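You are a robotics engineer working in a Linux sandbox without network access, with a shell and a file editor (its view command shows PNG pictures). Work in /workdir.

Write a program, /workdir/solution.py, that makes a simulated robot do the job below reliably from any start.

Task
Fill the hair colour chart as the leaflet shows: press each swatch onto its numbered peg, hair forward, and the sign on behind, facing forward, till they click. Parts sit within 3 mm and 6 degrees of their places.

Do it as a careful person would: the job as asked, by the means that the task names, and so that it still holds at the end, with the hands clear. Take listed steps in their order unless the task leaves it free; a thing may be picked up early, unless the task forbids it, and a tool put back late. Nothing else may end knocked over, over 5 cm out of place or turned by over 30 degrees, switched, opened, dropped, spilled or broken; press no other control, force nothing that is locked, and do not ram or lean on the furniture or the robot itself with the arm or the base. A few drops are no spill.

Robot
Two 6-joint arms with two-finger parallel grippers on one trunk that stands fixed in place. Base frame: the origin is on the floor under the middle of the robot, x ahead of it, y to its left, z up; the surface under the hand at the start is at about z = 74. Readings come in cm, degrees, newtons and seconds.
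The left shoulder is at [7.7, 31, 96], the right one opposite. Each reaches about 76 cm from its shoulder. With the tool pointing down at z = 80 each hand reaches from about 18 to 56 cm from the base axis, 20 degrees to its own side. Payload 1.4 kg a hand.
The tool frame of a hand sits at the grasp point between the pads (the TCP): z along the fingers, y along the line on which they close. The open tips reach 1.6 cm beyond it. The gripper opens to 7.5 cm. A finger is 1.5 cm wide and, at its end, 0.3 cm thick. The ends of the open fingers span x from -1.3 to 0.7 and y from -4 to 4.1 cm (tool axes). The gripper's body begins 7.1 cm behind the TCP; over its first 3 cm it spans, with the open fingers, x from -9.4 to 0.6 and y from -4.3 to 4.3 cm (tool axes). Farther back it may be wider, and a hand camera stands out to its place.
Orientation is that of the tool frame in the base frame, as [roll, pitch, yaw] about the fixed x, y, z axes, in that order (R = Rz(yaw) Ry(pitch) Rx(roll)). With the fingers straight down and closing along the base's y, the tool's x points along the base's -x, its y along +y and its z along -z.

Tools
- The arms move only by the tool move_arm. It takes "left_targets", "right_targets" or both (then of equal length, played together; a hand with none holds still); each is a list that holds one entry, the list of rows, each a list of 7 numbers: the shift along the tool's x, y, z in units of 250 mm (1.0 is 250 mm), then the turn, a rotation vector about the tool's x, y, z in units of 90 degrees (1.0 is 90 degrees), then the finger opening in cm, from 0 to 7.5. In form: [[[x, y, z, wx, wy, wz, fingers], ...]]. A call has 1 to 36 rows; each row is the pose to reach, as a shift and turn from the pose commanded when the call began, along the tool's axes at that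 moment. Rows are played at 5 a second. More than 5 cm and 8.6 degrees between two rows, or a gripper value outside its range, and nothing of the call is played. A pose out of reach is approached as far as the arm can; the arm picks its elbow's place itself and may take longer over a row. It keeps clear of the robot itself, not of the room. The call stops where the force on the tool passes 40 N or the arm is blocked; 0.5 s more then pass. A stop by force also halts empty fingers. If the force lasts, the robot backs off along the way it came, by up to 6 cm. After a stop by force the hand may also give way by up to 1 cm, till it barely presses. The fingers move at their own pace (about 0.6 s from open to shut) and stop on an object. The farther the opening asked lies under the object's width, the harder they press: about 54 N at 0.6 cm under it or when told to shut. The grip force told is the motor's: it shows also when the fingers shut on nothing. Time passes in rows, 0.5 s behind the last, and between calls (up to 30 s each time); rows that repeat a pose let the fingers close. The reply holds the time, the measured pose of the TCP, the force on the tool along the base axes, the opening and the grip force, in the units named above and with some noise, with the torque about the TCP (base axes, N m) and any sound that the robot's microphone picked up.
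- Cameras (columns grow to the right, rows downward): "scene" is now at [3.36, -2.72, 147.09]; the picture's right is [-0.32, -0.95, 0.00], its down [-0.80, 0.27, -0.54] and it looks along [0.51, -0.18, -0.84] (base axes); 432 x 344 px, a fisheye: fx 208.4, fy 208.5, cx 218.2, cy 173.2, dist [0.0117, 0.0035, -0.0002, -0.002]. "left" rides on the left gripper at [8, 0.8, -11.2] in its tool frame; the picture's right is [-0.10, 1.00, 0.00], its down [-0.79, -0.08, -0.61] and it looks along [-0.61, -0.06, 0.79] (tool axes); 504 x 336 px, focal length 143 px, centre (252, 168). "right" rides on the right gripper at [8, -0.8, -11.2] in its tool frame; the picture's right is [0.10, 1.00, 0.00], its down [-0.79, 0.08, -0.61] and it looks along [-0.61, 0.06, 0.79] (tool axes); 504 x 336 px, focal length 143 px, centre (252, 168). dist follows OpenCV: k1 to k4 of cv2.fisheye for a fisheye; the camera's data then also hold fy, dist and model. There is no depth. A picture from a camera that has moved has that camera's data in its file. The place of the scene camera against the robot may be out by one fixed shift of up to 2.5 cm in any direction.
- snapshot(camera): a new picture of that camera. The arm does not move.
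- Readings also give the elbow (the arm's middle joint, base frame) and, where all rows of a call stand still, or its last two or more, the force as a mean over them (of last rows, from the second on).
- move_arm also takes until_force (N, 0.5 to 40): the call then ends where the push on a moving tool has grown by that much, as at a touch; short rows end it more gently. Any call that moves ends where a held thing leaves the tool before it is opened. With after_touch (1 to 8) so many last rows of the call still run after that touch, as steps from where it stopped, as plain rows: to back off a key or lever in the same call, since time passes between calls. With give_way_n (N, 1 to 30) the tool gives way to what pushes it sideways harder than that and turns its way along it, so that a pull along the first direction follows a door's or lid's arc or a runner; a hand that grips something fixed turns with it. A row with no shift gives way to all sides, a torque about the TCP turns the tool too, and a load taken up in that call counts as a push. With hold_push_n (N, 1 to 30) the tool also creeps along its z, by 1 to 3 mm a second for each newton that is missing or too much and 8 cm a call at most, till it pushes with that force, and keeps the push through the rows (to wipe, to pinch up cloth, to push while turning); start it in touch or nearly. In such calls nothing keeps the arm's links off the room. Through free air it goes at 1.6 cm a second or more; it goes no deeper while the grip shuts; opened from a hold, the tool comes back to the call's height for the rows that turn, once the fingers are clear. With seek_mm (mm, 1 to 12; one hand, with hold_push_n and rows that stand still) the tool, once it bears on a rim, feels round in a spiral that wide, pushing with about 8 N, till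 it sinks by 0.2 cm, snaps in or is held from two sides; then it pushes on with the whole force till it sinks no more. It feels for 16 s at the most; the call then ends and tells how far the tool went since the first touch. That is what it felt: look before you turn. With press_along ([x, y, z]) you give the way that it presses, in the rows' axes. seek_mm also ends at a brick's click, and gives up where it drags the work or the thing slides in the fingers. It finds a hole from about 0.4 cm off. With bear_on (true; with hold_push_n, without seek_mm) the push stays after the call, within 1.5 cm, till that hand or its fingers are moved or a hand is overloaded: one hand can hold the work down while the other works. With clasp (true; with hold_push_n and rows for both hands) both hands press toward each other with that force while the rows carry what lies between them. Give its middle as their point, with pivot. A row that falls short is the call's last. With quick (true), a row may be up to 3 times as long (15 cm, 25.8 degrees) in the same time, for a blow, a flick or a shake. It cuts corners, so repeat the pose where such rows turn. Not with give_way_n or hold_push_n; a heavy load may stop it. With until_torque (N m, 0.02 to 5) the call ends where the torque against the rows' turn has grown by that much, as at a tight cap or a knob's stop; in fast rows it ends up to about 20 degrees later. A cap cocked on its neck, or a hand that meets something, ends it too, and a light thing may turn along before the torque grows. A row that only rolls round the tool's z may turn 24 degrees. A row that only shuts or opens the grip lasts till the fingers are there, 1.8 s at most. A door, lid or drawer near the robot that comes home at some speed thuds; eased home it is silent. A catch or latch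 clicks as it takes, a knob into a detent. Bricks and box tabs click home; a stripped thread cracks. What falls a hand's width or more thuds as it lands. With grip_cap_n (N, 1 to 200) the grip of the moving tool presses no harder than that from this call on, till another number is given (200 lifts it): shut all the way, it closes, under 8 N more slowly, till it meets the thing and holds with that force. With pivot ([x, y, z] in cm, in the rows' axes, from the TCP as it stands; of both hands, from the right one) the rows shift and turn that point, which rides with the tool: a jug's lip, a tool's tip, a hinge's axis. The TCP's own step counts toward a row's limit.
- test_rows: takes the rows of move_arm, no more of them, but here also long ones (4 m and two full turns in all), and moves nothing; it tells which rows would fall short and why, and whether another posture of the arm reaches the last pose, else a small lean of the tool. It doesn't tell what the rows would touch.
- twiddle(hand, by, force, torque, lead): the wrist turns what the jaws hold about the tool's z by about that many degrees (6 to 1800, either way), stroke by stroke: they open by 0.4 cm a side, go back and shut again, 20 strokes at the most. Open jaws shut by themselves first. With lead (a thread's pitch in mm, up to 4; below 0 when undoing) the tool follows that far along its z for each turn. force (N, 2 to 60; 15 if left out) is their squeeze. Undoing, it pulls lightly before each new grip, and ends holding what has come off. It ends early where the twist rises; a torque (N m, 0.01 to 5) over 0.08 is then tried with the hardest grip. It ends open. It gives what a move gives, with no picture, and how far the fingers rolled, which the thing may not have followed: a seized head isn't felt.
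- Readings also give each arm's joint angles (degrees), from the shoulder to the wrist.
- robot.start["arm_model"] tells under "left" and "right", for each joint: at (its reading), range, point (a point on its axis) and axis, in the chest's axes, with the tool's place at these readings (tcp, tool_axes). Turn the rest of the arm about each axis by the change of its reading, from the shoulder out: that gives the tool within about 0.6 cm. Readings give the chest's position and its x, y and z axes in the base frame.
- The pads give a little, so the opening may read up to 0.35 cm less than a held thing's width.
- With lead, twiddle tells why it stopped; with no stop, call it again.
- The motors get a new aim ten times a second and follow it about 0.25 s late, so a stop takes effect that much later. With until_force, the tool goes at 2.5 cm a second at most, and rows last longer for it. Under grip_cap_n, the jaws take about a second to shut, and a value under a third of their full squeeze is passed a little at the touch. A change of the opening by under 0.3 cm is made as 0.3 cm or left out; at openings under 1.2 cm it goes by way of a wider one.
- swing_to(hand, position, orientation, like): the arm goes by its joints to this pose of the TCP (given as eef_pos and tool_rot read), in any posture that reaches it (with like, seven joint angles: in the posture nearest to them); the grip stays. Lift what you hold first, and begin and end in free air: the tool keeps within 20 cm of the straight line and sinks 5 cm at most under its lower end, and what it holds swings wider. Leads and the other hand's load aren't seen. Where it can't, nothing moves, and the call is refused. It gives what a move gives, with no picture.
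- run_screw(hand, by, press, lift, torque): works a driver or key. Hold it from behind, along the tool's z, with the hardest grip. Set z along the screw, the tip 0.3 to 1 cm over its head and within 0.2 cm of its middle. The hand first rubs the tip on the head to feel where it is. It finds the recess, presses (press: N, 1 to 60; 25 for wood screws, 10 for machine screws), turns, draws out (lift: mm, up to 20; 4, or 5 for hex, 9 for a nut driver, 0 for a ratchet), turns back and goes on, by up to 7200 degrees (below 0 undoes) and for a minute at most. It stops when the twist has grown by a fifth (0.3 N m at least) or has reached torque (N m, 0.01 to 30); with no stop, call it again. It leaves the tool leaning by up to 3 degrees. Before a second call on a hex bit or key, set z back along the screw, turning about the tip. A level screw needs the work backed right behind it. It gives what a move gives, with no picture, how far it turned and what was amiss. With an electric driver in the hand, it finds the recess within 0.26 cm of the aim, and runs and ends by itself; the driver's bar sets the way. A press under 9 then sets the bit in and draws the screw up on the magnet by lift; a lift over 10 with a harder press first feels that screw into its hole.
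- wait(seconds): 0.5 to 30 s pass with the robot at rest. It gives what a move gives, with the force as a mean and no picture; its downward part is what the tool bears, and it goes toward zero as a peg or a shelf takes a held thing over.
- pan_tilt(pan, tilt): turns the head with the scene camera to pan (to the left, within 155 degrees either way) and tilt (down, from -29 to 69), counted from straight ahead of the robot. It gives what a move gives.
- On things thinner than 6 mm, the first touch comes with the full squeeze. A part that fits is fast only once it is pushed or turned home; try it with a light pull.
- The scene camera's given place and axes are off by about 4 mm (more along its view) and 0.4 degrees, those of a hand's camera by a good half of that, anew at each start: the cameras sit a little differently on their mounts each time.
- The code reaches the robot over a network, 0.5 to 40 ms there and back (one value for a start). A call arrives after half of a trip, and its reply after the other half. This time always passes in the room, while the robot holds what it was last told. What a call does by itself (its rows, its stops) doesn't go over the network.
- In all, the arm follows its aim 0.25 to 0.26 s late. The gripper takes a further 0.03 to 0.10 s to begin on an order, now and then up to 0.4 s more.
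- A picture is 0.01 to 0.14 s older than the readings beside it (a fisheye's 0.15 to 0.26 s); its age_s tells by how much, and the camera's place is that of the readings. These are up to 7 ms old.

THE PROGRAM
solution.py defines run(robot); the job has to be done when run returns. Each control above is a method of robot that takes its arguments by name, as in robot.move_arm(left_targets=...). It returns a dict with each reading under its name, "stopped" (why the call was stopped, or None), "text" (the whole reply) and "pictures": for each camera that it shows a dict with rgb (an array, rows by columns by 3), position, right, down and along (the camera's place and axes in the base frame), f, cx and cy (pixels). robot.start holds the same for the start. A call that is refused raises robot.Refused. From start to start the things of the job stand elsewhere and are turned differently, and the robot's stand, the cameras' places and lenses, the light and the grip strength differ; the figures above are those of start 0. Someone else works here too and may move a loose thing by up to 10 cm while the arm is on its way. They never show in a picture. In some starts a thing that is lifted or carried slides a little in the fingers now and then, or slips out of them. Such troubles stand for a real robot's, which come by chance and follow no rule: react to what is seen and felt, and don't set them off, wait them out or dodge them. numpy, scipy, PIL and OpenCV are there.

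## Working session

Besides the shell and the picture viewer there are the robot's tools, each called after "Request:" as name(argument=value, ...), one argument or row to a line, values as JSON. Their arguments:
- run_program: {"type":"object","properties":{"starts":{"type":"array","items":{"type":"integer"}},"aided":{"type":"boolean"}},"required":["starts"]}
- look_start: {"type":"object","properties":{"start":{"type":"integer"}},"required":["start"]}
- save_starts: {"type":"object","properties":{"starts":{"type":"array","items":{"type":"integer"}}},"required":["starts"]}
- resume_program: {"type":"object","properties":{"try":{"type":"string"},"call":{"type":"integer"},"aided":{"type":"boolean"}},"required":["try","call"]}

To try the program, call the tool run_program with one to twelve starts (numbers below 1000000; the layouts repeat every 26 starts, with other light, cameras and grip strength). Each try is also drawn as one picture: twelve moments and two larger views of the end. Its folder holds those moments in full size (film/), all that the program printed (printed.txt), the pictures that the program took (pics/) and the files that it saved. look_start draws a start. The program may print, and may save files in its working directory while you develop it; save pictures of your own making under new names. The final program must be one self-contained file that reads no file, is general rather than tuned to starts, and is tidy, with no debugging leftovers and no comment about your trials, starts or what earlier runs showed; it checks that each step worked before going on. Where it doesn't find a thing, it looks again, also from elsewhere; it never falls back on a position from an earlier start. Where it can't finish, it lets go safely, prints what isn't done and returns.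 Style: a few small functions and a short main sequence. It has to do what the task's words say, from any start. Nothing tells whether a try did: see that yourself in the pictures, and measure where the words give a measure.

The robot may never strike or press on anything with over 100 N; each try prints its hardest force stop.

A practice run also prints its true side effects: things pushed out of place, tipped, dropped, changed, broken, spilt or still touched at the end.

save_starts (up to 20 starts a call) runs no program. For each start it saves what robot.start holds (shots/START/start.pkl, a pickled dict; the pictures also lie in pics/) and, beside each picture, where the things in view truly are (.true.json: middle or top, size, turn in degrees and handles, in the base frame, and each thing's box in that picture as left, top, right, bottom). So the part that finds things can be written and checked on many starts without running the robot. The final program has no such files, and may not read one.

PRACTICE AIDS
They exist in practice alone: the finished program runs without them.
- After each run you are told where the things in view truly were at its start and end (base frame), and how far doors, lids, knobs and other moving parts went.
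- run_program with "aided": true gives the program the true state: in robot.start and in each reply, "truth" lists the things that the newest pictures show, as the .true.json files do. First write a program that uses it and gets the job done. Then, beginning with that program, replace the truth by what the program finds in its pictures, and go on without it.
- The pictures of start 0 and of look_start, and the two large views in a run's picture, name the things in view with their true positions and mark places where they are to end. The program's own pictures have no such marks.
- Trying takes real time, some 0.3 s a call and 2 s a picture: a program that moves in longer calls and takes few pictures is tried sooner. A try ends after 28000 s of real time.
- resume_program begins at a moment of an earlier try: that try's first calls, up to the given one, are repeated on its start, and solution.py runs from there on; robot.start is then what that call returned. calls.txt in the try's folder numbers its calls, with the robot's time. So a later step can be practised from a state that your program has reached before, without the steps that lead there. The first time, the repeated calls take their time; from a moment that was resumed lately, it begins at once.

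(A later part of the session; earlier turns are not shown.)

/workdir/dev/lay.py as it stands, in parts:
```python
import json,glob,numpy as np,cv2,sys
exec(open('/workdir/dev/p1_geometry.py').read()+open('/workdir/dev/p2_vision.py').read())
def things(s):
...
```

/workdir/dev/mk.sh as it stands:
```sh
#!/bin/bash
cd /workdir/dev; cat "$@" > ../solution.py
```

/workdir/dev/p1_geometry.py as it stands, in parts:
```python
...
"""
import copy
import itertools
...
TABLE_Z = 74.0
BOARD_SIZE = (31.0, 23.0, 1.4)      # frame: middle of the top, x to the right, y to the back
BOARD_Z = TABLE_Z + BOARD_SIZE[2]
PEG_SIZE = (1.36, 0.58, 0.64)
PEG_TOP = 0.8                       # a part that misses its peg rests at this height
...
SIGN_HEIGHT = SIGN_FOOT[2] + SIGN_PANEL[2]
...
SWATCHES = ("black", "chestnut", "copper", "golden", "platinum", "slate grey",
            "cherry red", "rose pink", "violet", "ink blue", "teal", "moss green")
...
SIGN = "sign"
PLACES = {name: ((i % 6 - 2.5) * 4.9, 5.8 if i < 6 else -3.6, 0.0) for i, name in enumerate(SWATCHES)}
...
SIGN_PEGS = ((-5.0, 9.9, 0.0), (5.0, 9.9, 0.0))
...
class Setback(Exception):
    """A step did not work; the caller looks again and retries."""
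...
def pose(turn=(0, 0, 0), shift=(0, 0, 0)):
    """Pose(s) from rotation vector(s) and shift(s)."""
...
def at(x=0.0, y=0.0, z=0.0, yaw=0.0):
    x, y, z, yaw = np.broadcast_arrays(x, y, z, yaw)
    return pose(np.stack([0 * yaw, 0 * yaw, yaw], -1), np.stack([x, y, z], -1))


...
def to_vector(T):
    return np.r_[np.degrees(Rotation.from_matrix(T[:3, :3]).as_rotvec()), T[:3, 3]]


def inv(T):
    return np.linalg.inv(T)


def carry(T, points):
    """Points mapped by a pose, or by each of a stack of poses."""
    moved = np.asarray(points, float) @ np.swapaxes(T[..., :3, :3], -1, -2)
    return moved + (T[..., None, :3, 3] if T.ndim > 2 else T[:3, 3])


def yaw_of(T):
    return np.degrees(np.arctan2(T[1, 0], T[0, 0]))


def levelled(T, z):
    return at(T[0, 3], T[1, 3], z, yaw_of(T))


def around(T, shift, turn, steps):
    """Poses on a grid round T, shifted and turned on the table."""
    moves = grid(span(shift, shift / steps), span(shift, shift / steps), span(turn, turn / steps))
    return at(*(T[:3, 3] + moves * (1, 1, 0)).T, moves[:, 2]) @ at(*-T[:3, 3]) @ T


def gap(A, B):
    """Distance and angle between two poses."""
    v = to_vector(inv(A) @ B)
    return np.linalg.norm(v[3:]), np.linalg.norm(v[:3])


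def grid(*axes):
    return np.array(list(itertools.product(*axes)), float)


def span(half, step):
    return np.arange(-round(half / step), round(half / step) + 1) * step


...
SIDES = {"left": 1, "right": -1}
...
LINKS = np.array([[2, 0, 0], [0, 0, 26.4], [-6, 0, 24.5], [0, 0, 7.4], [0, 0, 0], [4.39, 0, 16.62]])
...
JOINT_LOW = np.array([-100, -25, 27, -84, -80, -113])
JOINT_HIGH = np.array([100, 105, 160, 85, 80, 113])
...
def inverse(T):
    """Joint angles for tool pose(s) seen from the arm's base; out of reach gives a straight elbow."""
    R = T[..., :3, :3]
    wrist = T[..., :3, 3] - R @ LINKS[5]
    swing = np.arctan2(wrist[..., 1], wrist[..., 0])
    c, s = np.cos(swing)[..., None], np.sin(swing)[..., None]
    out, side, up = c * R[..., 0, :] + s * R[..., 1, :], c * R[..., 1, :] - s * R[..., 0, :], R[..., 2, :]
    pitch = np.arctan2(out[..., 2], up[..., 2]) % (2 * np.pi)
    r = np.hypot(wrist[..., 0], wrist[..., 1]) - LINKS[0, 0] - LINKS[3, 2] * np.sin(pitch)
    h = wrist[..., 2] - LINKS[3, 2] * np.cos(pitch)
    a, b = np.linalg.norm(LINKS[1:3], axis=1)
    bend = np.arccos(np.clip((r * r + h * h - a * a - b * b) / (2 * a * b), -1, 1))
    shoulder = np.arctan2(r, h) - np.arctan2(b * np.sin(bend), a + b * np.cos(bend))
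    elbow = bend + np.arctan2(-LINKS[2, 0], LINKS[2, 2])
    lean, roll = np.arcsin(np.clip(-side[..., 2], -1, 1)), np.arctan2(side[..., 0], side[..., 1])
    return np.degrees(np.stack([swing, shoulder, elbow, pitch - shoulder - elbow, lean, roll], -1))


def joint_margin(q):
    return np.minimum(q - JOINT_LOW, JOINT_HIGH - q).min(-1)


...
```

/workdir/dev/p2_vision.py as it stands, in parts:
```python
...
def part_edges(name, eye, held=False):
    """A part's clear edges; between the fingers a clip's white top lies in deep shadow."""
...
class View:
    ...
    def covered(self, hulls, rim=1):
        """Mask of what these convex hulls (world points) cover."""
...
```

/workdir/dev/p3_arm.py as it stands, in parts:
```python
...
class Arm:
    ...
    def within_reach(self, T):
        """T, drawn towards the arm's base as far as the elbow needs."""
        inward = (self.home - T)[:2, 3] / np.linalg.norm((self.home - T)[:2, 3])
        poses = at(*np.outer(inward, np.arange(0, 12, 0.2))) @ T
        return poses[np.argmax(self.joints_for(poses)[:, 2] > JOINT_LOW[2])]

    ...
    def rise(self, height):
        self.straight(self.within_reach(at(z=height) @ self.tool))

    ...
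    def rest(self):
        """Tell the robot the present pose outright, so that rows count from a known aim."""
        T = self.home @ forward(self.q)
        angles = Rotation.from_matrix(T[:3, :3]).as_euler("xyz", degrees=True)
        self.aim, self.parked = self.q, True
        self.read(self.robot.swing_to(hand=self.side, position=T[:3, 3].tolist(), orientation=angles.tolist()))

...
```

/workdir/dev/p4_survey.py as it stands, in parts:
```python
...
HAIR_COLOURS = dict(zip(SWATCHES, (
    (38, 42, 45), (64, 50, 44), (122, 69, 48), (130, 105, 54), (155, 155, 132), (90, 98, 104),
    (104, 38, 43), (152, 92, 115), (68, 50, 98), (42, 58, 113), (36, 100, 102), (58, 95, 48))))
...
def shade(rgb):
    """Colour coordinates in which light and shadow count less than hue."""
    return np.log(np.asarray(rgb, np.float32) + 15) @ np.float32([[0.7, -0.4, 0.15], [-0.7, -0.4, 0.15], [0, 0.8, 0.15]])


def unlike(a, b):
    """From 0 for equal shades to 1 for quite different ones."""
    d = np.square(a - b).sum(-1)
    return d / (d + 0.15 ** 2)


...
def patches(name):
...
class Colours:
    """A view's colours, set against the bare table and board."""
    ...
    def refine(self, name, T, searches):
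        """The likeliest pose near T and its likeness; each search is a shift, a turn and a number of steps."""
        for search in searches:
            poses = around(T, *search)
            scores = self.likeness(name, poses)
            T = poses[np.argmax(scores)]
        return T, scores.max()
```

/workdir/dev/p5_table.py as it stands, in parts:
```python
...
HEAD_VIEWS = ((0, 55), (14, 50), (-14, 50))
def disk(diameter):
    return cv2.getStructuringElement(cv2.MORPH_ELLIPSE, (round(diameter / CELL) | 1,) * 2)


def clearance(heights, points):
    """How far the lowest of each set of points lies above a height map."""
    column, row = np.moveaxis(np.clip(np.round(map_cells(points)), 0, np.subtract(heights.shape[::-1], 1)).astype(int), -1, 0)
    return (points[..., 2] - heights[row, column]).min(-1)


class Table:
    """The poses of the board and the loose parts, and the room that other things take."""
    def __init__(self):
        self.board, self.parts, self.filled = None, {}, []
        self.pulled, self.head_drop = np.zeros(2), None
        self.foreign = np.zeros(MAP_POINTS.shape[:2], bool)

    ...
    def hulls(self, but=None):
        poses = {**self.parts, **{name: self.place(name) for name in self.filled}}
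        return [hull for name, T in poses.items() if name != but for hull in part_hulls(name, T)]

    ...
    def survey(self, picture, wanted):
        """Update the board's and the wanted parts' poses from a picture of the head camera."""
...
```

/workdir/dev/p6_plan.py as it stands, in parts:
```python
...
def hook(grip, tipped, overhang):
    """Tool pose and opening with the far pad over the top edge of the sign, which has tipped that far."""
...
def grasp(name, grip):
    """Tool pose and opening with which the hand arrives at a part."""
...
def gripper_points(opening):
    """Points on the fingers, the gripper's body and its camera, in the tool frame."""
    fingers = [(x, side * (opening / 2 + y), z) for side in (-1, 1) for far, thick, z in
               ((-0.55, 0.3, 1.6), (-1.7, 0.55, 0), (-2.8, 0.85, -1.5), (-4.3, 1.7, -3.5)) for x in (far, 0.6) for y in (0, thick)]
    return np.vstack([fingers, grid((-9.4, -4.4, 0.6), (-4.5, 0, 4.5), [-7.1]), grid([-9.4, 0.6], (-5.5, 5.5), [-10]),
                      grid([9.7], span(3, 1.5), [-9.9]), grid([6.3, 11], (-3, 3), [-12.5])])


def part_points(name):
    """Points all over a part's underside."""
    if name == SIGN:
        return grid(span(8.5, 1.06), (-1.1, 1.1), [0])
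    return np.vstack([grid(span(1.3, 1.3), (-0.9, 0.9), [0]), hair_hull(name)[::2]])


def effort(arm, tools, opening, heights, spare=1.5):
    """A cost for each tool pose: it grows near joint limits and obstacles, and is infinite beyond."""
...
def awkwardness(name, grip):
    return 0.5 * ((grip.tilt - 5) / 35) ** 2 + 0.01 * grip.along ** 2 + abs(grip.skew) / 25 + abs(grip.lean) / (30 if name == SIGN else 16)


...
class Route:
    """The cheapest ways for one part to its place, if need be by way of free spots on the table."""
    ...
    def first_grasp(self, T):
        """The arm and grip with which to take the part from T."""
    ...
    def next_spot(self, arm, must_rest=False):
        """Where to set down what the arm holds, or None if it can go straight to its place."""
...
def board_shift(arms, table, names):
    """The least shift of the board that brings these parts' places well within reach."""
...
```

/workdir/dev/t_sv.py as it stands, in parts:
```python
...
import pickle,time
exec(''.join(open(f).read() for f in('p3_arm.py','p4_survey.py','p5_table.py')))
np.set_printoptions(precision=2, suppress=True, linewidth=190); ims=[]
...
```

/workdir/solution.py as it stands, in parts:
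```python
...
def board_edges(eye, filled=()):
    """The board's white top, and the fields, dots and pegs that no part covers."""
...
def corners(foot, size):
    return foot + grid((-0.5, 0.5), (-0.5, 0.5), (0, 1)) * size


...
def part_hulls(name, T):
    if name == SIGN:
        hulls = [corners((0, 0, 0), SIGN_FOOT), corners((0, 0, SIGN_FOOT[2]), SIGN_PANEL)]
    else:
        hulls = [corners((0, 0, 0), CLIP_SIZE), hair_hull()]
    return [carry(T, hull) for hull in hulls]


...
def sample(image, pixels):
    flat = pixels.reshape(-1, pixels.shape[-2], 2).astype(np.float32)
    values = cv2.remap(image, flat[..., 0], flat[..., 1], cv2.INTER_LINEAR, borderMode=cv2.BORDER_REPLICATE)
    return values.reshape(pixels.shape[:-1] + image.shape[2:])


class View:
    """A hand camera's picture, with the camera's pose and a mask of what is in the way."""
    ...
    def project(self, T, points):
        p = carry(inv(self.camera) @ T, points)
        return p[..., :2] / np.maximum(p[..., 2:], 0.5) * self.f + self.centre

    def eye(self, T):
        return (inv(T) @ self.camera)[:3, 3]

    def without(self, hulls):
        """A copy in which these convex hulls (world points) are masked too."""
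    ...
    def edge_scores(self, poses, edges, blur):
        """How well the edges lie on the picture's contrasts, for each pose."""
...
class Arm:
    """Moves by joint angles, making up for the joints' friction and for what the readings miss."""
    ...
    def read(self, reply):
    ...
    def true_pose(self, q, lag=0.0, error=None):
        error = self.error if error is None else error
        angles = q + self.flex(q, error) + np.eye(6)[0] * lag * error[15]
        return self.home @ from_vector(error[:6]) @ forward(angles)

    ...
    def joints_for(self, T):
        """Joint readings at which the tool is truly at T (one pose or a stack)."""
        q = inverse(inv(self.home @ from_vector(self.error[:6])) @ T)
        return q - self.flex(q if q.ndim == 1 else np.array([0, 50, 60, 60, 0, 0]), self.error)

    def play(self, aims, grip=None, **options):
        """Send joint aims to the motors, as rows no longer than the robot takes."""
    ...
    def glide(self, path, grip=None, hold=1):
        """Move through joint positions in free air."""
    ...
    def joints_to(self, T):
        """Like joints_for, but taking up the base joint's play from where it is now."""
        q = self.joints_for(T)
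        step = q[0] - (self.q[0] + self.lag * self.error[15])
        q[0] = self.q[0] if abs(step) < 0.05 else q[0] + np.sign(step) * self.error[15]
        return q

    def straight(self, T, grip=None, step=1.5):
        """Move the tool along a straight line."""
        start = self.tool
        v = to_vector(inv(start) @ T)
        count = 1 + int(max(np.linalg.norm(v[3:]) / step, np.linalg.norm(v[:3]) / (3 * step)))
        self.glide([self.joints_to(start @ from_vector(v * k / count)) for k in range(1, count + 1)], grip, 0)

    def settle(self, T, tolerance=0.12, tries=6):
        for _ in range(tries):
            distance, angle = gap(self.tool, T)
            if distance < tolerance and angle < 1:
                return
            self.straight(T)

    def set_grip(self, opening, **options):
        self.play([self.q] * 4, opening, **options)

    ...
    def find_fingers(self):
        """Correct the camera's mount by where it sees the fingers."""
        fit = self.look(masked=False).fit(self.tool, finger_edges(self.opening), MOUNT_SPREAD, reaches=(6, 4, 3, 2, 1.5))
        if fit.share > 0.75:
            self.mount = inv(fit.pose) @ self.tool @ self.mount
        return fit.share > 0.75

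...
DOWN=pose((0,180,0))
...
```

```bash
cd /workdir/dev; python3 - <<'E'
s=open('p1_geometry.py').read()
s=s.replace('''    """Joint angles for tool pose(s) seen from the arm's base; out of reach gives a straight elbow."""''','''    """Joint angles for tool pose(s) seen from the arm's base; out of reach, the elbow passes its limit."""''')
a=s.index('    bend = np.arccos'); b=s.index('    lean, roll =')
s=s[:a]+'''    crook = np.arctan2(-LINKS[2, 0], LINKS[2, 2])
    elbow = crook + np.arccos(np.clip((r * r + h * h - a * a - b * b) / (2 * a * b), -1, 1))
    bend = np.maximum(elbow, np.radians(JOINT_LOW[2] - 1)) - crook
    shoulder = np.arctan2(r, h) - np.arctan2(b * np.sin(bend), a + b * np.cos(bend))
'''+s[b:].replace('pitch - shoulder - elbow,','pitch - shoulder - bend - crook,')
open('p1_geometry.py','w').write(s)
E
cat > p7_skills.py <<'E'


# ---------------------------------------------------------------- moving about and looking

def travel(arm, table, T, opening=None):
    """Go to T by the joints, drawing the hand up and back wherever it would come near something."""
    heights, points = cv2.dilate(table.heights(but=arm.load), disk(3)), gripper_points(max(arm.opening, opening or 0))
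    if arm.load:
        points = np.vstack([points, carry(arm.held, part_points(arm.load))])
    goal = arm.joints_for(arm.within_reach(T))
    tools = np.array([arm.true_pose(q) for q in np.linspace(arm.q, goal, 2 + int(np.abs(goal - arm.q).max() / 5.5))[1:]])
    inward = (arm.home - tools)[:, :3, 3] * (1, 1, 0)
    retreat = 0.4 * inward / np.linalg.norm(inward, axis=1, keepdims=True) + (0, 0, 0.8)
    options = pose(shift=retreat[:, None] * np.arange(25)[:, None]) @ tools[:, None]
    needed = np.argmax(np.minimum(clearance(heights, carry(options, points)), 1.5), axis=1)
    index = np.arange(len(tools))
    lifts = (needed - np.maximum(2 * np.abs(index - index[:, None]) - 2, 0)).max(1)
    arm.glide([np.clip(arm.joints_for(T), JOINT_LOW - 1, JOINT_HIGH + 1) for T in options[index, lifts]], opening)


def park(arms, table):
    for arm in arms:
        if not arm.parked:
            side = SIDES[arm.side]
            travel(arm, table, at(24, 48 * side, 96, 45 * side) @ DOWN)
            arm.rest()


def see_board(arm, table, view, search=False):
    """The board's pose as this view shows it; the table's entry follows."""
    view = view.without(table.hulls(but=arm.load) + (part_hulls(arm.load, arm.tool @ arm.held) if arm.load else []))
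    board, edges = table.board, board_edges(view.eye(table.board), table.filled)
    if search:
        poses = around(board, 6, 9, 9)
        board = poses[np.argmax(view.edge_scores(poses, edges[::2], 2.5))]
        board = view.fit(board, edges, (0.4, 0.4, 3, 1, 1, 0.25), reaches=(6, 4, 3)).pose
    fit = view.fit(levelled(board, BOARD_Z), edges, (0.4, 0.4, 2, 0.5, 0.5, 0.25), board, (4, 3, 2, 1.5))
    if fit.share < 0.65 or fit.count < 50:
        raise Setback("the board is not where it was")
    table.board = levelled(fit.pose, BOARD_Z)
    return fit.pose


def see_part(arm, table, name, search=False):
    """A loose part's pose as the hand camera shows it; the table's entry follows."""
    view, T = arm.look(), table.parts[name]
    if search:
        near = copy.copy(view)
        near.hidden = view.hidden | 1 - view.covered([carry(T, corners((0, 0, 0), (22, 22, 0))), *part_hulls(name, T)], 15)
        colours = Colours(near, table.board)
        T, score = colours.refine(name, T, ((3, 30, 6), (0.5, 6, 3)))
        if score < 0.1 or (name != SIGN and colours.hair_name(name, T) != name):
            raise Setback(f"the {name} is not where it was")
    fit = view.fit(T, part_edges(name, view.eye(T)), (0.3, 0.3, 10, 0.6, 0.6, 0.1), reaches=(5, 3, 2, 1.5))
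    if fit.share < 0.55:
        raise Setback(f"the {name} is not lying as expected")
    table.parts[name] = levelled(fit.pose, T[2, 3])
    return fit.pose


def see_load(arm, view):
    """Check that the part is still in the hand, and follow it if it has slid."""
    if abs(arm.opening - WIDTH[arm.load == SIGN]) > 0.35:
        raise Setback(f"the {arm.load} is not in the hand")
    T = arm.tool @ arm.held
    spread = (0.2, 2, 0.2, 0.3, 0.04, 0.1) if arm.load == SIGN else (1.5, 0.3, 0.3, 0.04, 0.15, 0.1)
    fit = view.fit(T, part_edges(arm.load, view.eye(T), held=True), spread, reaches=(4, 3, 2, 1.5))
    if fit.share > 0.5:
        arm.held = inv(arm.tool) @ fit.pose


def calibration_poses(arm, table, count):
    """Joint positions, as unlike each other as can be, from which the hand camera sees the board."""
    x, y, z, yaw, lean, tilt = np.random.default_rng(0).uniform((28, -10, 81, -130, -12, -15), (62, 40, 87, 130, 12, 40), (6000, 6)).T
    tools = at(x, y * SIDES[arm.side], z, yaw) @ pose(np.c_[lean, -tilt, 0 * x]) @ DOWN
    right, down, depth = carry(inv(tools @ arm.mount), [table.board[:3, 3]])[:, 0].T
    good = (depth > 13) & (depth < 28) & (np.abs(right) < 0.9 * depth) & (np.abs(down / depth + 0.35) < 0.35)
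    q = arm.joints_for(tools[good & (effort(arm, tools, 7.5, cv2.dilate(table.heights(), disk(10)) + 2, spare=4) < 0.6)])
    chosen = [q[0]]
    while len(chosen) < count:
        chosen.append(q[np.argmax(np.linalg.norm((q - np.array(chosen)[:, None]) * (1.5, 1, 0.7, 1, 1, 0.6), axis=2).min(0))])
    return chosen


def calibrate(arm, table):
    """Learn where the hand truly is by looking at the board from many postures."""
    todo, sightings, misfits = calibration_poses(arm, table, 10), [], []
    fingers_found, board = False, table.board
    while todo:
        travel(arm, table, arm.true_pose(todo.pop(np.argmin([np.abs(q - arm.q).max() for q in todo]))), 7.5)
        fingers_found = fingers_found or arm.find_fingers()
        view, spread = arm.look(), (5, 5, 5, 4, 4, 3)
        edges = board_edges(view.eye(board), table.filled)
        poses = view.camera @ pose(grid(span(10, 1), span(10, 1), span(6, 3))) @ inv(view.camera) @ board
        fit = view.fit(board, edges, spread, poses[np.argmax(view.edge_scores(poses, edges[::3], 2))], (8, 6, 4, 3, 2))
        fit = view.fit(fit.pose, board_edges(view.eye(fit.pose), table.filled), spread)
        if fingers_found and fit.share > 0.75 and fit.count > 150:
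            sightings.append((arm.q, arm.lag, board @ inv(fit.pose) @ arm.tool))
            misfits = arm.calibrate(sightings)
    if len(misfits) < 6 or np.sort(misfits)[-2] > 0.35:
        raise Setback(f"the {arm.side} arm's views of the board do not agree")


# ---------------------------------------------------------------- handling the parts

def in_line(name, held):
    """A part's pose in the tool frame once the pads have turned and centred it."""
    axis, pinch = (held[:3, 1], (0, 0, SIGN_HEIGHT - 1.5)) if name == SIGN else (held[:3, 0], (0, 0, 1))
    turn, centre = np.cross(axis, (0, np.sign(axis[1]), 0)), carry(held, pinch)
    sine = np.linalg.norm(turn) + 1e-9
    return pose(turn / sine * np.degrees(np.arcsin(sine)), centre * (1, 0, 1)) @ at(*-centre) @ held


def tip_into_hand(arm, T, grip):
    """Draw the far sign's top towards the robot till it lies along the fingers; returns its new pose."""
    lean, overhang = abs(grip.lean), min(1.8, 2.6 / np.tan(np.radians(abs(grip.lean))))
    tipped = min(lean, 35)
    for part in (1 / 3, 2 / 3, 1):
        now = grip._replace(lean=np.sign(grip.lean) * (lean + (tipped - lean) * part))
        tool, opening = hook(now, tipped * part, overhang + (1.8 - overhang) * part)
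        arm.straight(T @ tool, opening)
    tool = T @ hook(now, tipped, 2.4)[0]
    arm.straight(tool, 1.8)
    return tool @ inv(grasp(SIGN, grip._replace(lean=0))[0])


def pick(arm, table, name, grip):
    tool, opening = grasp(name, grip)
    travel(arm, table, at(z=7) @ table.parts[name] @ tool, opening)
    T = see_part(arm, table, name, search=True)
    if joint_margin(arm.joints_for(T @ tool)) < 0:
        raise Setback(f"the {name} needs another grasp")
    arm.straight(arm.within_reach(at(z=3.5) @ T @ tool))
    T = see_part(arm, table, name)
    arm.settle(arm.within_reach(at(z=2.8 if name == SIGN else 1.7) @ T @ tool), 0.25)
    arm.settle(T @ tool, 0.2, 3)
    if name == SIGN and grip.lean:
        T = tip_into_hand(arm, T, grip)
    arm.set_grip(0)
    if abs(arm.opening - WIDTH[name == SIGN]) > 0.3:
        raise Setback(f"the fingers missed the {name}")
    arm.load, arm.held = name, in_line(name, inv(arm.tool) @ T)
    arm.rise(3.5)


def let_go(arm):
    is_sign, arm.load = arm.load == SIGN, None
    arm.set_grip(WIDTH[is_sign] + 1.0)
    arm.rise(4.5 if is_sign else 3.5)


def set_down(arm, table, spot):
    name = arm.load
    travel(arm, table, at(z=3.5) @ spot @ inv(arm.held))
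    see_load(arm, arm.look())
    for z in (1, -0.1):
        arm.straight(at(z=z) @ spot @ inv(arm.held))
    table.parts[name] = levelled(arm.tool @ arm.held, TABLE_Z)
    let_go(arm)


def see_place(arm, table, search=False):
    view = arm.look()
    see_load(arm, view)
    return see_board(arm, table, view, search) @ at(*PLACES[arm.load])


def drop_onto_peg(arm, place):
    """Lower the part, circling lightly if it bears on the peg; tells whether it went down over it."""
    def path(points):
        return [arm.joints_to(place @ at(*point) @ inv(arm.held)) for point in points]

    def sunk():
        return (inv(place) @ arm.tool @ arm.held)[2, 3] < PEG_TOP - 0.3

    arm.glide(path([(0, 0, z) for z in (1.2, 0.9, 0.5, 0.1)]))
    for radius in (0.5, 0.8):
        if not sunk():
            turn = np.linspace(0, 8 * np.pi, 34)
            reach = radius * np.sin(turn / 8)
            arm.glide(path(np.c_[reach * np.cos(turn), reach * np.sin(turn), 0 * turn + 0.2]))
    return sunk()


def press(arm, place):
    """Push straight down, harder and harder, until the part clicks."""
    clicks, here = arm.clicks, arm.tool @ arm.held
    q = arm.joints_for(at(z=place[2, 3] - here[2, 3]) @ arm.tool)
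    for newtons in (6, 11, 16, 22, 28, 33):
        arm.glide([q], force=(0, 0, -newtons))
        if arm.clicks > clicks:
            break
    arm.play([arm.q])
    return arm.clicks > clicks


def seat(arm, table):
    name = arm.load
    travel(arm, table, at(z=3.5) @ table.place(name) @ inv(arm.held))
    place = see_place(arm, table, search=True)
    for nudge in ((0, 0), (0, 0), (0, 0.2), (0, -0.2), (0.2, 0), (-0.2, 0), (0, 0.35), (0, -0.35)):
        arm.settle(place @ at(*nudge, 1.6) @ inv(arm.held), 0.2, 3)
        place = see_place(arm, table)
        if drop_onto_peg(arm, place @ at(*nudge)) and press(arm, place):
            table.filled.append(name)
            table.parts.pop(name, None)
            return let_go(arm)
        arm.rise(1.4)
    raise Setback(f"the {name} did not go onto its peg")


# ---------------------------------------------------------------- sliding the board

def best_hold(arms, table, handles, grips, opening):
    """The arm and tool pose that best take a handle (start, end, extra cost) through its move."""
    heights, options = table.heights(board=False), []
    for arm, (start, end, extra), grip in itertools.product(arms, handles, grips):
        tool = grasp(None, grip)[0]
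        cost = effort(arm, np.array([start, end]) @ tool, opening, heights, spare=4).sum() + extra + awkwardness(None, grip)
        options.append((cost, arm, start, tool))
    cost, arm, start, tool = min(options, key=lambda option: option[0])
    if cost == np.inf:
        raise Setback("the board is out of reach")
    park([other for other in arms if other is not arm], table)
    handle = inv(table.board) @ start
    travel(arm, table, at(z=4) @ start @ tool, opening)
    return arm, see_board(arm, table, arm.look(), search=True) @ handle @ tool


def shove(arm, shift):
    """Move the tool along the table, with just as much force as that takes."""
    start, length, newtons, done = arm.tool, np.linalg.norm(shift), 2.0, 0.0
    way = np.r_[shift, 0] / length
    while done < length - 0.4 and newtons < 20:
        arm.glide([arm.joints_for(at(*way * min(done + 1.5, length)) @ start)], force=way * newtons)
        before, done = done, (arm.tool - start)[:3, 3] @ way
        newtons += 1.2 * (done - before < 0.35)
    arm.play([arm.q])


def pull_board(arms, table, shift):
    """Draw the board nearer by a free peg that lies ahead of its middle."""
    way, before = shift / np.linalg.norm(shift), table.board
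    pegs = [before @ at(*peg) @ at(z=-0.3) for peg in [PLACES[name] for name in SWATCHES if name not in table.filled] + [*SIGN_PEGS]]
    leads = [(peg - before)[:2, 3] for peg in pegs]
    handles = [(peg, at(*shift) @ peg, 0.4 * abs(lead @ (way[1], -way[0])) - 0.1 * lead @ way) for peg, lead in zip(pegs, leads)]
    arm, tool = best_hold(arms, table, handles, SWATCH_GRIPS, 3)
    before = table.board
    arm.settle(at(z=1.2) @ tool, 0.2, 3)
    arm.settle(tool, 0.15, 3)
    arm.set_grip(0)
    if abs(arm.opening - PEG_SIZE[0]) > 0.3:
        raise Setback("the fingers missed the peg")
    slide_board(arm, table, shift)
    table.pulled += (table.board - before)[:2, 3]


def slide_board(arm, table, shift):
    start = arm.tool
    shove(arm, shift)
    table.board = at(*(arm.tool - start)[:2, 3]) @ table.board
    arm.set_grip(max(arm.opening, 3))
    arm.rise(4)
    see_board(arm, table, arm.look(), search=True)


def push_board_back(arms, table):
    """Return the board to where it stood, with the open fingers against its near edge."""
    shift, before = -table.pulled, table.board
    sides = [before @ at(yaw=yaw) @ at(0, -BOARD_SIZE[1 if yaw % 180 == 0 else 0] / 2 - 1.8, -BOARD_SIZE[2]) for yaw in (0, 90, 180, 270)]
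    side = max(sides, key=lambda T: T[:2, 1] @ shift)
    shift = shift + 0.6 * side[:2, 1]
    arm, tool = best_hold(arms, table, [(side, at(*shift) @ side, 0)], [Grip(0, 0, tilt) for tilt in (20, 30)], 6)
    before = table.board
    arm.straight(at(z=1.5) @ tool)
    arm.settle(tool, 0.2, 3)
    slide_board(arm, table, shift)
    table.pulled += (table.board - before)[:2, 3]
E
cat > p8_main.py <<'E'


# ---------------------------------------------------------------- the job

def look_over(robot, arms, table, needed=()):
    """Park the arms and map the table, from further head positions if something is missing."""
    park(arms, table)
    wanted = [name for name in PLACES if name not in table.filled + [arm.load for arm in arms]]
    for pan, tilt in HEAD_VIEWS:
        robot.pan_tilt(pan=pan, tilt=tilt)
        robot.wait(seconds=0.5)
        with contextlib.suppress(Setback):
            table.survey(robot.snapshot(camera="scene")["pictures"]["scene"], wanted)
            if all(name in table.parts for name in needed if name in wanted):
                return
    raise Setback(f"the head camera does not find {', '.join(needed) or 'the board'}")


def back_off(arms):
    """After a setback: open a hand that holds nothing properly, and lift it clear."""
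    for arm in arms:
        with contextlib.suppress(Setback):
            if arm.load and abs(arm.opening - WIDTH[arm.load == SIGN]) > 0.35:
                arm.load = None
            if not arm.parked:
                arm.set_grip(0 if arm.load else max(arm.opening + 1, 3))
                arm.rise(5)


def persist(robot, arms, table, step, tries):
    """Run a step until it reports that it is done, looking the table over after each setback."""
    stale = False
    for _ in range(tries):
        try:
            if stale:
                look_over(robot, arms, table)
            stale = False
            if step():
                return True
        except (Setback, robot.Refused) as setback:
            print(f"Looking again: {setback}")
            back_off(arms)
            stale = True
    return False


def get_ready(robot, arms, table):
    look_over(robot, arms, table)
    board = table.board
    for arm in arms:
        calibrate(arm, table)
        park([arm], table)
    look_over(robot, arms, table)
    return gap(board, table.board)[0] < 0.6


def advance(robot, arms, table, name):
    """Bring a part one move nearer to its place; tells whether it now sits there."""
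    arm, slanted = next((arm for arm in arms if arm.load), None), False
    if arm is None:
        if name not in table.parts:
            look_over(robot, arms, table, [name])
        shift = board_shift(arms, table, [part for part in PLACES if part not in table.filled])
        if shift.any() and table.pulls < 3:
            table.pulls += 1
            pull_board(arms, table, shift)
            return False
        arm, grip = Route(arms, table, name).first_grasp(table.parts[name])
        park([other for other in arms if other is not arm], table)
        pick(arm, table, name, grip)
        slanted = name == SIGN and grip.lean != 0
    spot = Route(arms, table, name).next_spot(arm, must_rest=slanted)
    if spot is None:
        seat(arm, table)
    else:
        set_down(arm, table, spot)
    return name in table.filled


def restore_board(arms, table):
    if np.linalg.norm(table.pulled) > 3:
        push_board_back(arms, table)
    return np.linalg.norm(table.pulled) <= 3


def run(robot):
    arms, table = [Arm(robot, side) for side in SIDES], Table()
    if persist(robot, arms, table, lambda: get_ready(robot, arms, table), 4):
        for name in PLACES:
            if not persist(robot, arms, table, lambda: advance(robot, arms, table, name), 12):
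                break
        persist(robot, arms, table, lambda: restore_board(arms, table), 4)
    park(arms, table)
    missing = [name for name in PLACES if name not in table.filled]
    print(f"Not done: {', '.join(missing)}" if missing else "The chart is complete.")
E
python3 - <<'E'
s=open('p1_geometry.py').read().replace('import copy','import contextlib\nimport copy'); open('p1_geometry.py','w').write(s)
s=open('p5_table.py').read().replace('self.pulled, self.head_drop = np.zeros(2), None','self.pulled, self.pulls, self.head_drop = np.zeros(2), 0, None'); open('p5_table.py','w').write(s)
s=open('p4_survey.py').read()+'''
    def hair_name(self, name, T):
        """The swatch whose colour is nearest to that of the hair lying as this one would at T."""
        seen = np.median(sample(self.layers, self.view.project(T, patches(name)[-12:, :3]))[:, :3], axis=0)
        return min(SWATCHES, key=lambda other: unlike(seen, shade(HAIR_COLOURS[other])))
'''; open('p4_survey.py','w').write(s)
E
cat > hook.py <<'E'


# ---- dev only
import pickle, time, traceback, os, sys
np.set_printoptions(precision=2, suppress=True, linewidth=190)
LOG = []; VIEWS = []; RB = [None]; TR = open('trace.txt', 'w', buffering=1)
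def tr(*a): print(RB[0].n, *a, file=TR)
class Logged:
    def __init__(s, robot): s.robot = robot; s.start = robot.start; s.Refused = robot.Refused; s.truth = robot.start.get('truth'); s.n = 0
    def __getattr__(s, name):
        def call(**kw):
            r = getattr(s.robot, name)(**kw); s.n += 1
            if r.get('truth'): s.truth = list({**{t['name']: t for t in s.truth or []}, **{t['name']: t for t in r['truth']}}.values())
            LOG.append((name, kw, {k: v for k, v in r.items() if k not in ('pictures', 'truth')}))
            if r.get('heard') or r.get('stopped'): tr('   HEARD', r.get('heard'), r.get('stopped'))
            return r
        return call
def thing(robot, name):
    return [t for t in robot.truth if name in t['name']][0]
def true_of(robot, name):
    t = thing(robot, name); T = at(*t['centre'], t['yaw'])
    return T @ (at(0, 0, .3) if name == 'board' else at(0, 0, -3.4) if name == 'sign' else at(0, 2.82, -.9))
def truly(name, rel=None):
    R = RB[0]
    try: T = true_of(R, name); B = true_of(R, 'board') @ at(*PLACES[name]) if rel else np.eye(4); return f"true{to_vector(inv(B) @ T)[[3, 4, 5, 2]]} tilt {thing(R, name)['tilt']}"
    except Exception: return ''
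_look = Arm.look
def look(self, masked=True):
    v = _look(self, masked); f = sys._getframe(1); fn = f.f_code.co_name
    if fn == 'wrapped': fn = '?'
    VIEWS.append(dict(n=RB[0].n, side=self.side, camera=v.camera, tool=self.tool, opening=self.opening, load=self.load, held=self.held, by=fn, name=f.f_locals.get('name'), truth=RB[0].truth, q=self.q,
                      board=TB[0].board if TB else None, parts=dict(TB[0].parts) if TB else {}, filled=list(TB[0].filled) if TB else []))
    return v
Arm.look = look
TB = []; _ti = Table.__init__
def ti(self): _ti(self); TB.append(self)
Table.__init__ = ti
FITS = []; _fit = View.fit
def fit(self, *a, **k): f = _fit(self, *a, **k); FITS.append(f); return f
View.fit = fit
def last(): return f'share {FITS[-1].share:.2f}/{FITS[-1].count}'
def wrap(name, before=None, after=None):
    f = globals().get(name)
    def wrapped(*a, **k):
        s = before(*a, **k) if before else None
        try: r = f(*a, **k)
        except Setback as e:
            if not hasattr(e, 'seen'): e.seen = 1; tr('  SETBACK in', name, e, last() if FITS else '')
            raise
        if after: after(r, s, *a, **k)
        return r
    if f: globals()[name] = wrapped
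def rel(arm, place): return to_vector(inv(place) @ arm.tool @ arm.held)
wrap('calibrate', None, lambda r, s, arm, t: tr('calib', arm.side, arm.error))
wrap('look_over', None, lambda r, s, robot, arms, t, *a: tr('survey', t.board[:2, 3], round(yaw_of(t.board)), 'missing', [n for n in PLACES if n not in t.parts and n not in t.filled], 'off',
     [n for n in t.parts if robot.truth and any(n in x['name'] for x in robot.truth) and not np.less(gap(inv(t.board) @ t.parts[n], inv(true_of(robot, 'board')) @ true_of(robot, n)), (1.2, 15)).all()]))
wrap('pick', lambda arm, t, n, g: tr('PICK', n, arm.side, tuple(map(int, g))), lambda r, s, arm, t, n, g: tr(' held', arm.opening, to_vector(grasp(n, g._replace(lean=0, skew=0))[0] @ arm.held)))
wrap('see_part', lambda arm, t, n, search=False: t.parts[n], lambda r, s, arm, t, n, search=False: tr(' part', last(), to_vector(inv(s) @ r)[2:]))
wrap('see_load', lambda arm, *a, **k: arm.held, lambda r, s, arm, *a, **k: tr(' load', last(), to_vector(inv(s) @ arm.held), arm.opening))
wrap('see_place', None, lambda r, s, arm, *a, **k: tr(' place', last(), rel(arm, r), truly(arm.load, 1)))
wrap('drop_onto_peg', lambda *a: RB[0].n, lambda r, s, arm, place, *a: tr(' DROP', r, 'calls', RB[0].n - s, rel(arm, place)))
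wrap('press', lambda *a: RB[0].n, lambda r, s, arm, place, *a: tr(' PRESS', r, 'calls', RB[0].n - s, rel(arm, place)))
wrap('seat', lambda arm, t: tr('SEAT', arm.load))
wrap('set_down', lambda arm, t, spot: tr('STAGE', arm.load, spot[:2, 3], round(yaw_of(spot))))
for _n in ('pull_board', 'push_board_back'): wrap(_n, lambda arms, t, *a: tr('BOARD', *a), lambda r, s, arms, t, *a: tr(' pulled', t.pulled, round(yaw_of(t.board))))
wrap('advance'); wrap('get_ready')
_run = run
def run(robot):
    RB[0] = Logged(robot)
    try: _run(RB[0])
    finally: pickle.dump(LOG, open('log.pkl', 'wb')); pickle.dump(VIEWS, open('views.pkl', 'wb'))
E
./mk.sh p[1-8]_*.py hook.py; python3 -m pyflakes ../solution.py 2>&1 | head; python3 -c "import ast;ast.parse(open('../solution.py').read())"; wc -l ../solution.py
```

```text
python3.13: No module named pyflakes
1303 ../solution.py
```

Request:
run_program(
  starts=[2,13],
  aided=true,
)

```text
start 2: the program ran to its end; ended at 389 s after 279 calls; force stops 0; side effects: none; picture: runs/011_start2/film.png
truly, at the start (base frame, cm): colour chart board middle [50.9, -0.9, 75.1], turned -90.0 degrees; rose pink hair swatch middle [39.4, 21.1, 74.9], turned -21.0 degrees; copper hair swatch middle [44.8, 28.4, 74.9], turned -92.0 degrees; teal hair swatch middle [41.6, 36.6, 74.9], turned -91.0 degrees; platinum hair swatch middle [52.6, 20.5, 74.9], turned 82.0 degrees; cherry red hair swatch middle [58.9, 26.4, 74.9], turned 92.0 degrees; black hair swatch middle [59.3, 37.2, 74.9], turned -68.0 degrees; moss green hair swatch middle [39.1, -21.0, 74.9], turned -101.0 degrees; golden hair swatch middle [41.2, -27.1, 74.9], turned -99.0 degrees; violet hair swatch middle [47.1, -38.9, 74.9], turned -64.0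 degrees; chestnut hair swatch middle [59.9, -20.0, 74.9], turned -83.0 degrees; ink blue hair swatch middle [63.0, -28.3, 74.9], turned -107.0 degrees; slate grey hair swatch middle [52.2, -28.2, 74.9], turned -70.0 degrees; hair colour sign middle [79.1, -22.3, 77.4], turned -76.0 degrees
truly, at the end (base frame, cm): colour chart board middle [34.6, 32.9, 76.3], turned -55.0 degrees; copper hair swatch middle [44.4, 30.7, 74.9], turned -85.0 degrees; platinum hair swatch middle [50.9, 31.2, 74.9], turned 37.0 degrees; cherry red hair swatch middle [59.4, 27.2, 74.9], turned 76.0 degrees; black hair swatch middle [30.0, 44.7, 76.9], turned -55.0 degrees; moss green hair swatch middle [39.1, -21.0, 74.9], turned -101.0 degrees; golden hair swatch middle [41.2, -27.1, 74.9], turned -99.0 degrees; violet hair swatch middle [47.1, -38.9, 74.9], turned -64.0 degrees; chestnut hair swatch middle [59.9, -20.0, 74.9], turned -83.0 degrees; ink blue hair swatch middle [63.0, -28.3, 74.9], turned -107.0 degrees; slate grey hair swatch middle [52.2, -28.2, 74.9], turned -70.0 degrees; hair colour sign middle [79.1, -22.3, 77.4], turned -76.0 degrees
Looking again: the left arm was stopped: stopped in row 2 (left hand): the arm was blocked; the commanded pose is now the measured one
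Looking again: the left arm was stopped: stopped in row 3 (left hand): the arm was blocked; the commanded pose is now the measured one
Looking again: the left arm was stopped: stopped in row 3 (left hand): the arm was blocked; the commanded pose is now the measured one
Looking again: the left arm was stopped: stopped in row 3 (left hand): the arm was blocked; the commanded pose is now the measured one
Looking again: the left arm was stopped: stopped in row 3 (left hand): the arm was blocked; the commanded pose is now the measured one
Looking again: the left arm was stopped: stopped in row 3 (left hand): the arm was blocked; the commanded pose is now the measured one
Looking again: the left arm was stopped: stopped in row 23 (left hand): the held thing left the tool; the commanded pose is now the measured one
Looking again: the head camera does not find the board
Looking again: the head camera does not find the board
Looking again: the head camera does not find the board
Looking again: the head camera does not find the board
Not done: black, chestnut, copper, golden, platinum, slate grey, cherry red, rose pink, violet, ink blue, teal, moss green, sign

start 13: the program ran to its end; ended at 513 s after 319 calls; force stops 0; side effects: swatch black is still touched; picture: runs/011_start13/film.png
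truly, at the start (base frame, cm): colour chart board middle [43.7, -1.8, 75.1], turned -91.0 degrees; rose pink hair swatch middle [43.6, 22.5, 74.9], turned -105.0 degrees; copper hair swatch middle [39.3, 28.3, 74.9], turned -95.0 degrees; teal hair swatch middle [45.9, 37.7, 74.9], turned -60.0 degrees; platinum hair swatch middle [57.9, 19.8, 74.9], turned -86.0 degrees; cherry red hair swatch middle [54.6, 25.0, 74.9], turned -79.0 degrees; black hair swatch middle [63.8, 38.7, 74.9], turned -118.0 degrees; moss green hair swatch middle [47.5, -21.9, 74.9], turned 82.0 degrees; golden hair swatch middle [37.1, -23.8, 74.9], turned -127.0 degrees; violet hair swatch middle [42.4, -39.5, 74.9], turned -85.0 degrees; chestnut hair swatch middle [61.7, -16.3, 74.9], turned -82.0 degrees; ink blue hair swatch middle [58.1, -28.8, 74.9], turned -98.0 degrees; slate grey hair swatch middle [53.5, -36.9, 74.9], turned -104.0 degrees; hair colour sign middle [72.0, -22.2, 77.4], turned -91.0 degrees
truly, at the end (base frame, cm): colour chart board middle [43.6, -1.8, 75.1], turned -91.0 degrees; rose pink hair swatch middle [43.6, 22.5, 74.9], turned -105.0 degrees; copper hair swatch middle [39.3, 28.3, 74.9], turned -95.0 degrees; teal hair swatch middle [45.9, 37.7, 74.9], turned -60.0 degrees; platinum hair swatch middle [57.9, 19.8, 74.9], turned -86.0 degrees; cherry red hair swatch middle [54.6, 25.0, 74.9], turned -79.0 degrees; black hair swatch middle [23.4, 46.1, 96.9], turned -46.0 degrees; moss green hair swatch middle [47.5, -21.9, 74.9], turned 82.0 degrees; golden hair swatch middle [37.1, -23.8, 74.9], turned -127.0 degrees; violet hair swatch middle [42.4, -39.5, 74.9], turned -85.0 degrees; chestnut hair swatch middle [61.7, -16.3, 74.9], turned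 -82.0 degrees; ink blue hair swatch middle [58.1, -28.8, 74.9], turned -98.0 degrees; slate grey hair swatch middle [53.5, -36.9, 74.9], turned -104.0 degrees; hair colour sign middle [72.0, -22.2, 77.4], turned -91.0 degrees
Looking again: the left arm was stopped: stopped in row 3 (left hand): the arm was blocked; the commanded pose is now the measured one
Looking again: the left arm was stopped: stopped in row 3 (left hand): the arm was blocked; the commanded pose is now the measured one
Looking again: the left arm was stopped: stopped in row 3 (left hand): the arm was blocked; the commanded pose is now the measured one
Looking again: the left arm was stopped: stopped in row 3 (left hand): the arm was blocked; the commanded pose is now the measured one
Looking again: the left arm was stopped: stopped in row 3 (left hand): the arm was blocked; the commanded pose is now the measured one
Looking again: the left arm was stopped: stopped in row 3 (left hand): the arm was blocked; the commanded pose is now the measured one
Looking again: the left arm was stopped: stopped in row 3 (left hand): the arm was blocked; the commanded pose is now the measured one
Looking again: the left arm was stopped: stopped in row 3 (left hand): the arm was blocked; the commanded pose is now the measured one
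Looking again: the left arm was stopped: stopped in row 3 (left hand): the arm was blocked; the commanded pose is now the measured one
Looking again: the left arm was stopped: stopped in row 3 (left hand): the arm was blocked; the commanded pose is now the measured one
Looking again: the left arm was stopped: stopped in row 3 (left hand): the arm was blocked; the commanded pose is now the measured one
Looking again: the left arm was stopped: stopped in row 3 (left hand): the arm was blocked; the commanded pose is now the measured one
Not done: black, chestnut, copper, golden, platinum, slate grey, cherry red, rose pink, violet, ink blue, teal, moss green, sign
```

```bash
cd /workdir; head -24 runs/011_start2/trace.txt | cut -c1-170; echo; head -16 runs/011_start13/trace.txt | cut -c1-170; cat > dev/lg.py <<'E'
import pickle,sys,numpy as np
np.set_printoptions(precision=2, suppress=True, linewidth=190)
L=pickle.load(open(f'/workdir/runs/{sys.argv[1]}/log.pkl','rb'))
for i in range(int(sys.argv[2])-1,int(sys.argv[3])):
    n,kw,r=L[i]
    if n!='move_arm': print(i+1,n); continue
    k=list(kw)[0]; s=k.split('_')[0]; rows=np.array(kw[k][0])
    print(i+1,s[0],len(rows),rows[-1]*[25,25,25,90,90,90,1],r[s+'_eef_pos'],r[s+'_force'],r[s+'_width'],r.get('heard') or '',r['stopped'] or '')
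E
```

```text
7 survey [51.22  0.08] -90 missing [] off ['platinum']
39 calib left [ 0.34 -0.1   0.    2.11  1.15 -0.66  0.08 -0.37 -0.73  4.87  0.53  1.52  0.04  0.04  0.29  0.17]
73 calib right [-0.16 -0.81  0.   -0.17  1.61 -0.09  0.22 -0.12 -0.09 -1.    2.05 -1.55  0.06  0.05  0.2   0.12]
79 survey [51.22  0.08] -90 missing [] off ['platinum']
79 BOARD [-5.  0.]
103    HEARD None stopped in row 2 (left hand): the arm was blocked; the commanded pose is now the measured one
103   SETBACK in pull_board the left arm was stopped: stopped in row 2 (left hand): the arm was blocked; the commanded pose is now the measured one share 0.99/480
110 survey [47.49  0.26] -88 missing [] off ['platinum']
110 BOARD [-1.  0.]
133  pulled [-0.81 -0.1 ] -88
133 PICK black left (0, 0, 25, 0, 0)
136  part share 1.00/30 [-1.64 -0.14 -0.06  0.04]
139  part share 1.00/30 [-0.43 -0.05 -0.01 -0.01]
145  held 2.52 [-0.42  0.    0.   -0.   -0.22 -0.09]
145 SEAT black
148  load share 0.94/16 [-1.65  0.01 -0.   -0.   -0.   -0.04] 2.52
148  place share 0.99/300 [-1.9   0.09 -0.16  0.21 -0.19  3.31] true[ 0.19 -0.16  3.3   1.  ] tilt 0
152  load share 0.94/16 [-0.46 -0.    0.    0.    0.   -0.01] 2.52
152  place share 0.96/276 [-0.86  0.15 -0.06 -0.06 -0.13  1.37] true[-0.11 -0.15  1.3   1.  ] tilt 1
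153  DROP True calls 1 [-0.15 -0.09 -0.18  0.08 -0.08  0.12]
158    HEARD None stopped in row 3 (left hand): the arm was blocked; the commanded pose is now the measured one
158   SETBACK in press the left arm was stopped: stopped in row 3 (left hand): the arm was blocked; the commanded pose is now the measured one share 0.96/276
165 survey [46.8   0.32] -88 missing ['black'] off ['platinum']
165 SEAT black

7 survey [42.94 -1.81] -91 missing [] off []
40 calib left [ 0.08 -0.32 -0.    0.58  0.01 -0.17 -0.05 -0.34 -0.33  3.23 -0.38  0.87  0.04  0.08  0.32  0.16]
74 calib right [-0.23 -0.61 -0.   -0.3  -0.04 -0.21 -0.04 -0.05 -0.21  0.89 -0.43  0.33  0.04  0.07  0.14  0.13]
80 survey [42.94 -1.81] -91 missing [] off []
80 PICK black left (0, 0, 30, 0, 0)
83  part share 1.00/30 [ 1.72 -1.12  0.41  0.12]
86  part share 0.67/18 [ 2.44 -0.18  0.46  0.11]
95  held 2.53 [-0.86  0.   -0.   -0.   -0.35 -0.08]
95 SEAT black
98  load share 1.00/14 [ 1.15  0.01 -0.01  0.    0.19  0.23] 2.53
98  place share 0.93/288 [ 0.84 -0.08 -0.09 -0.04 -0.15  3.58] true[ 0.05 -0.29  3.5  -1.  ] tilt 1
101  load share 0.93/14 [-5.32 -0.01  0.   -0.   -0.11 -0.18] 2.53
101  place share 0.93/283 [-5.25 -0.29  0.06 -0.05 -0.06  1.34] true[ 0.05  0.01  1.5  -1.  ] tilt 1
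102  DROP True calls 1 [-0.04 -0.17  0.06 -0.02  0.02  0.46]
106    HEARD None stopped in row 3 (left hand): the arm was blocked; the commanded pose is now the measured one
106   SETBACK in press the left arm was stopped: stopped in row 3 (left hand): the arm was blocked; the commanded pose is now the measured one share 0.93/283
```

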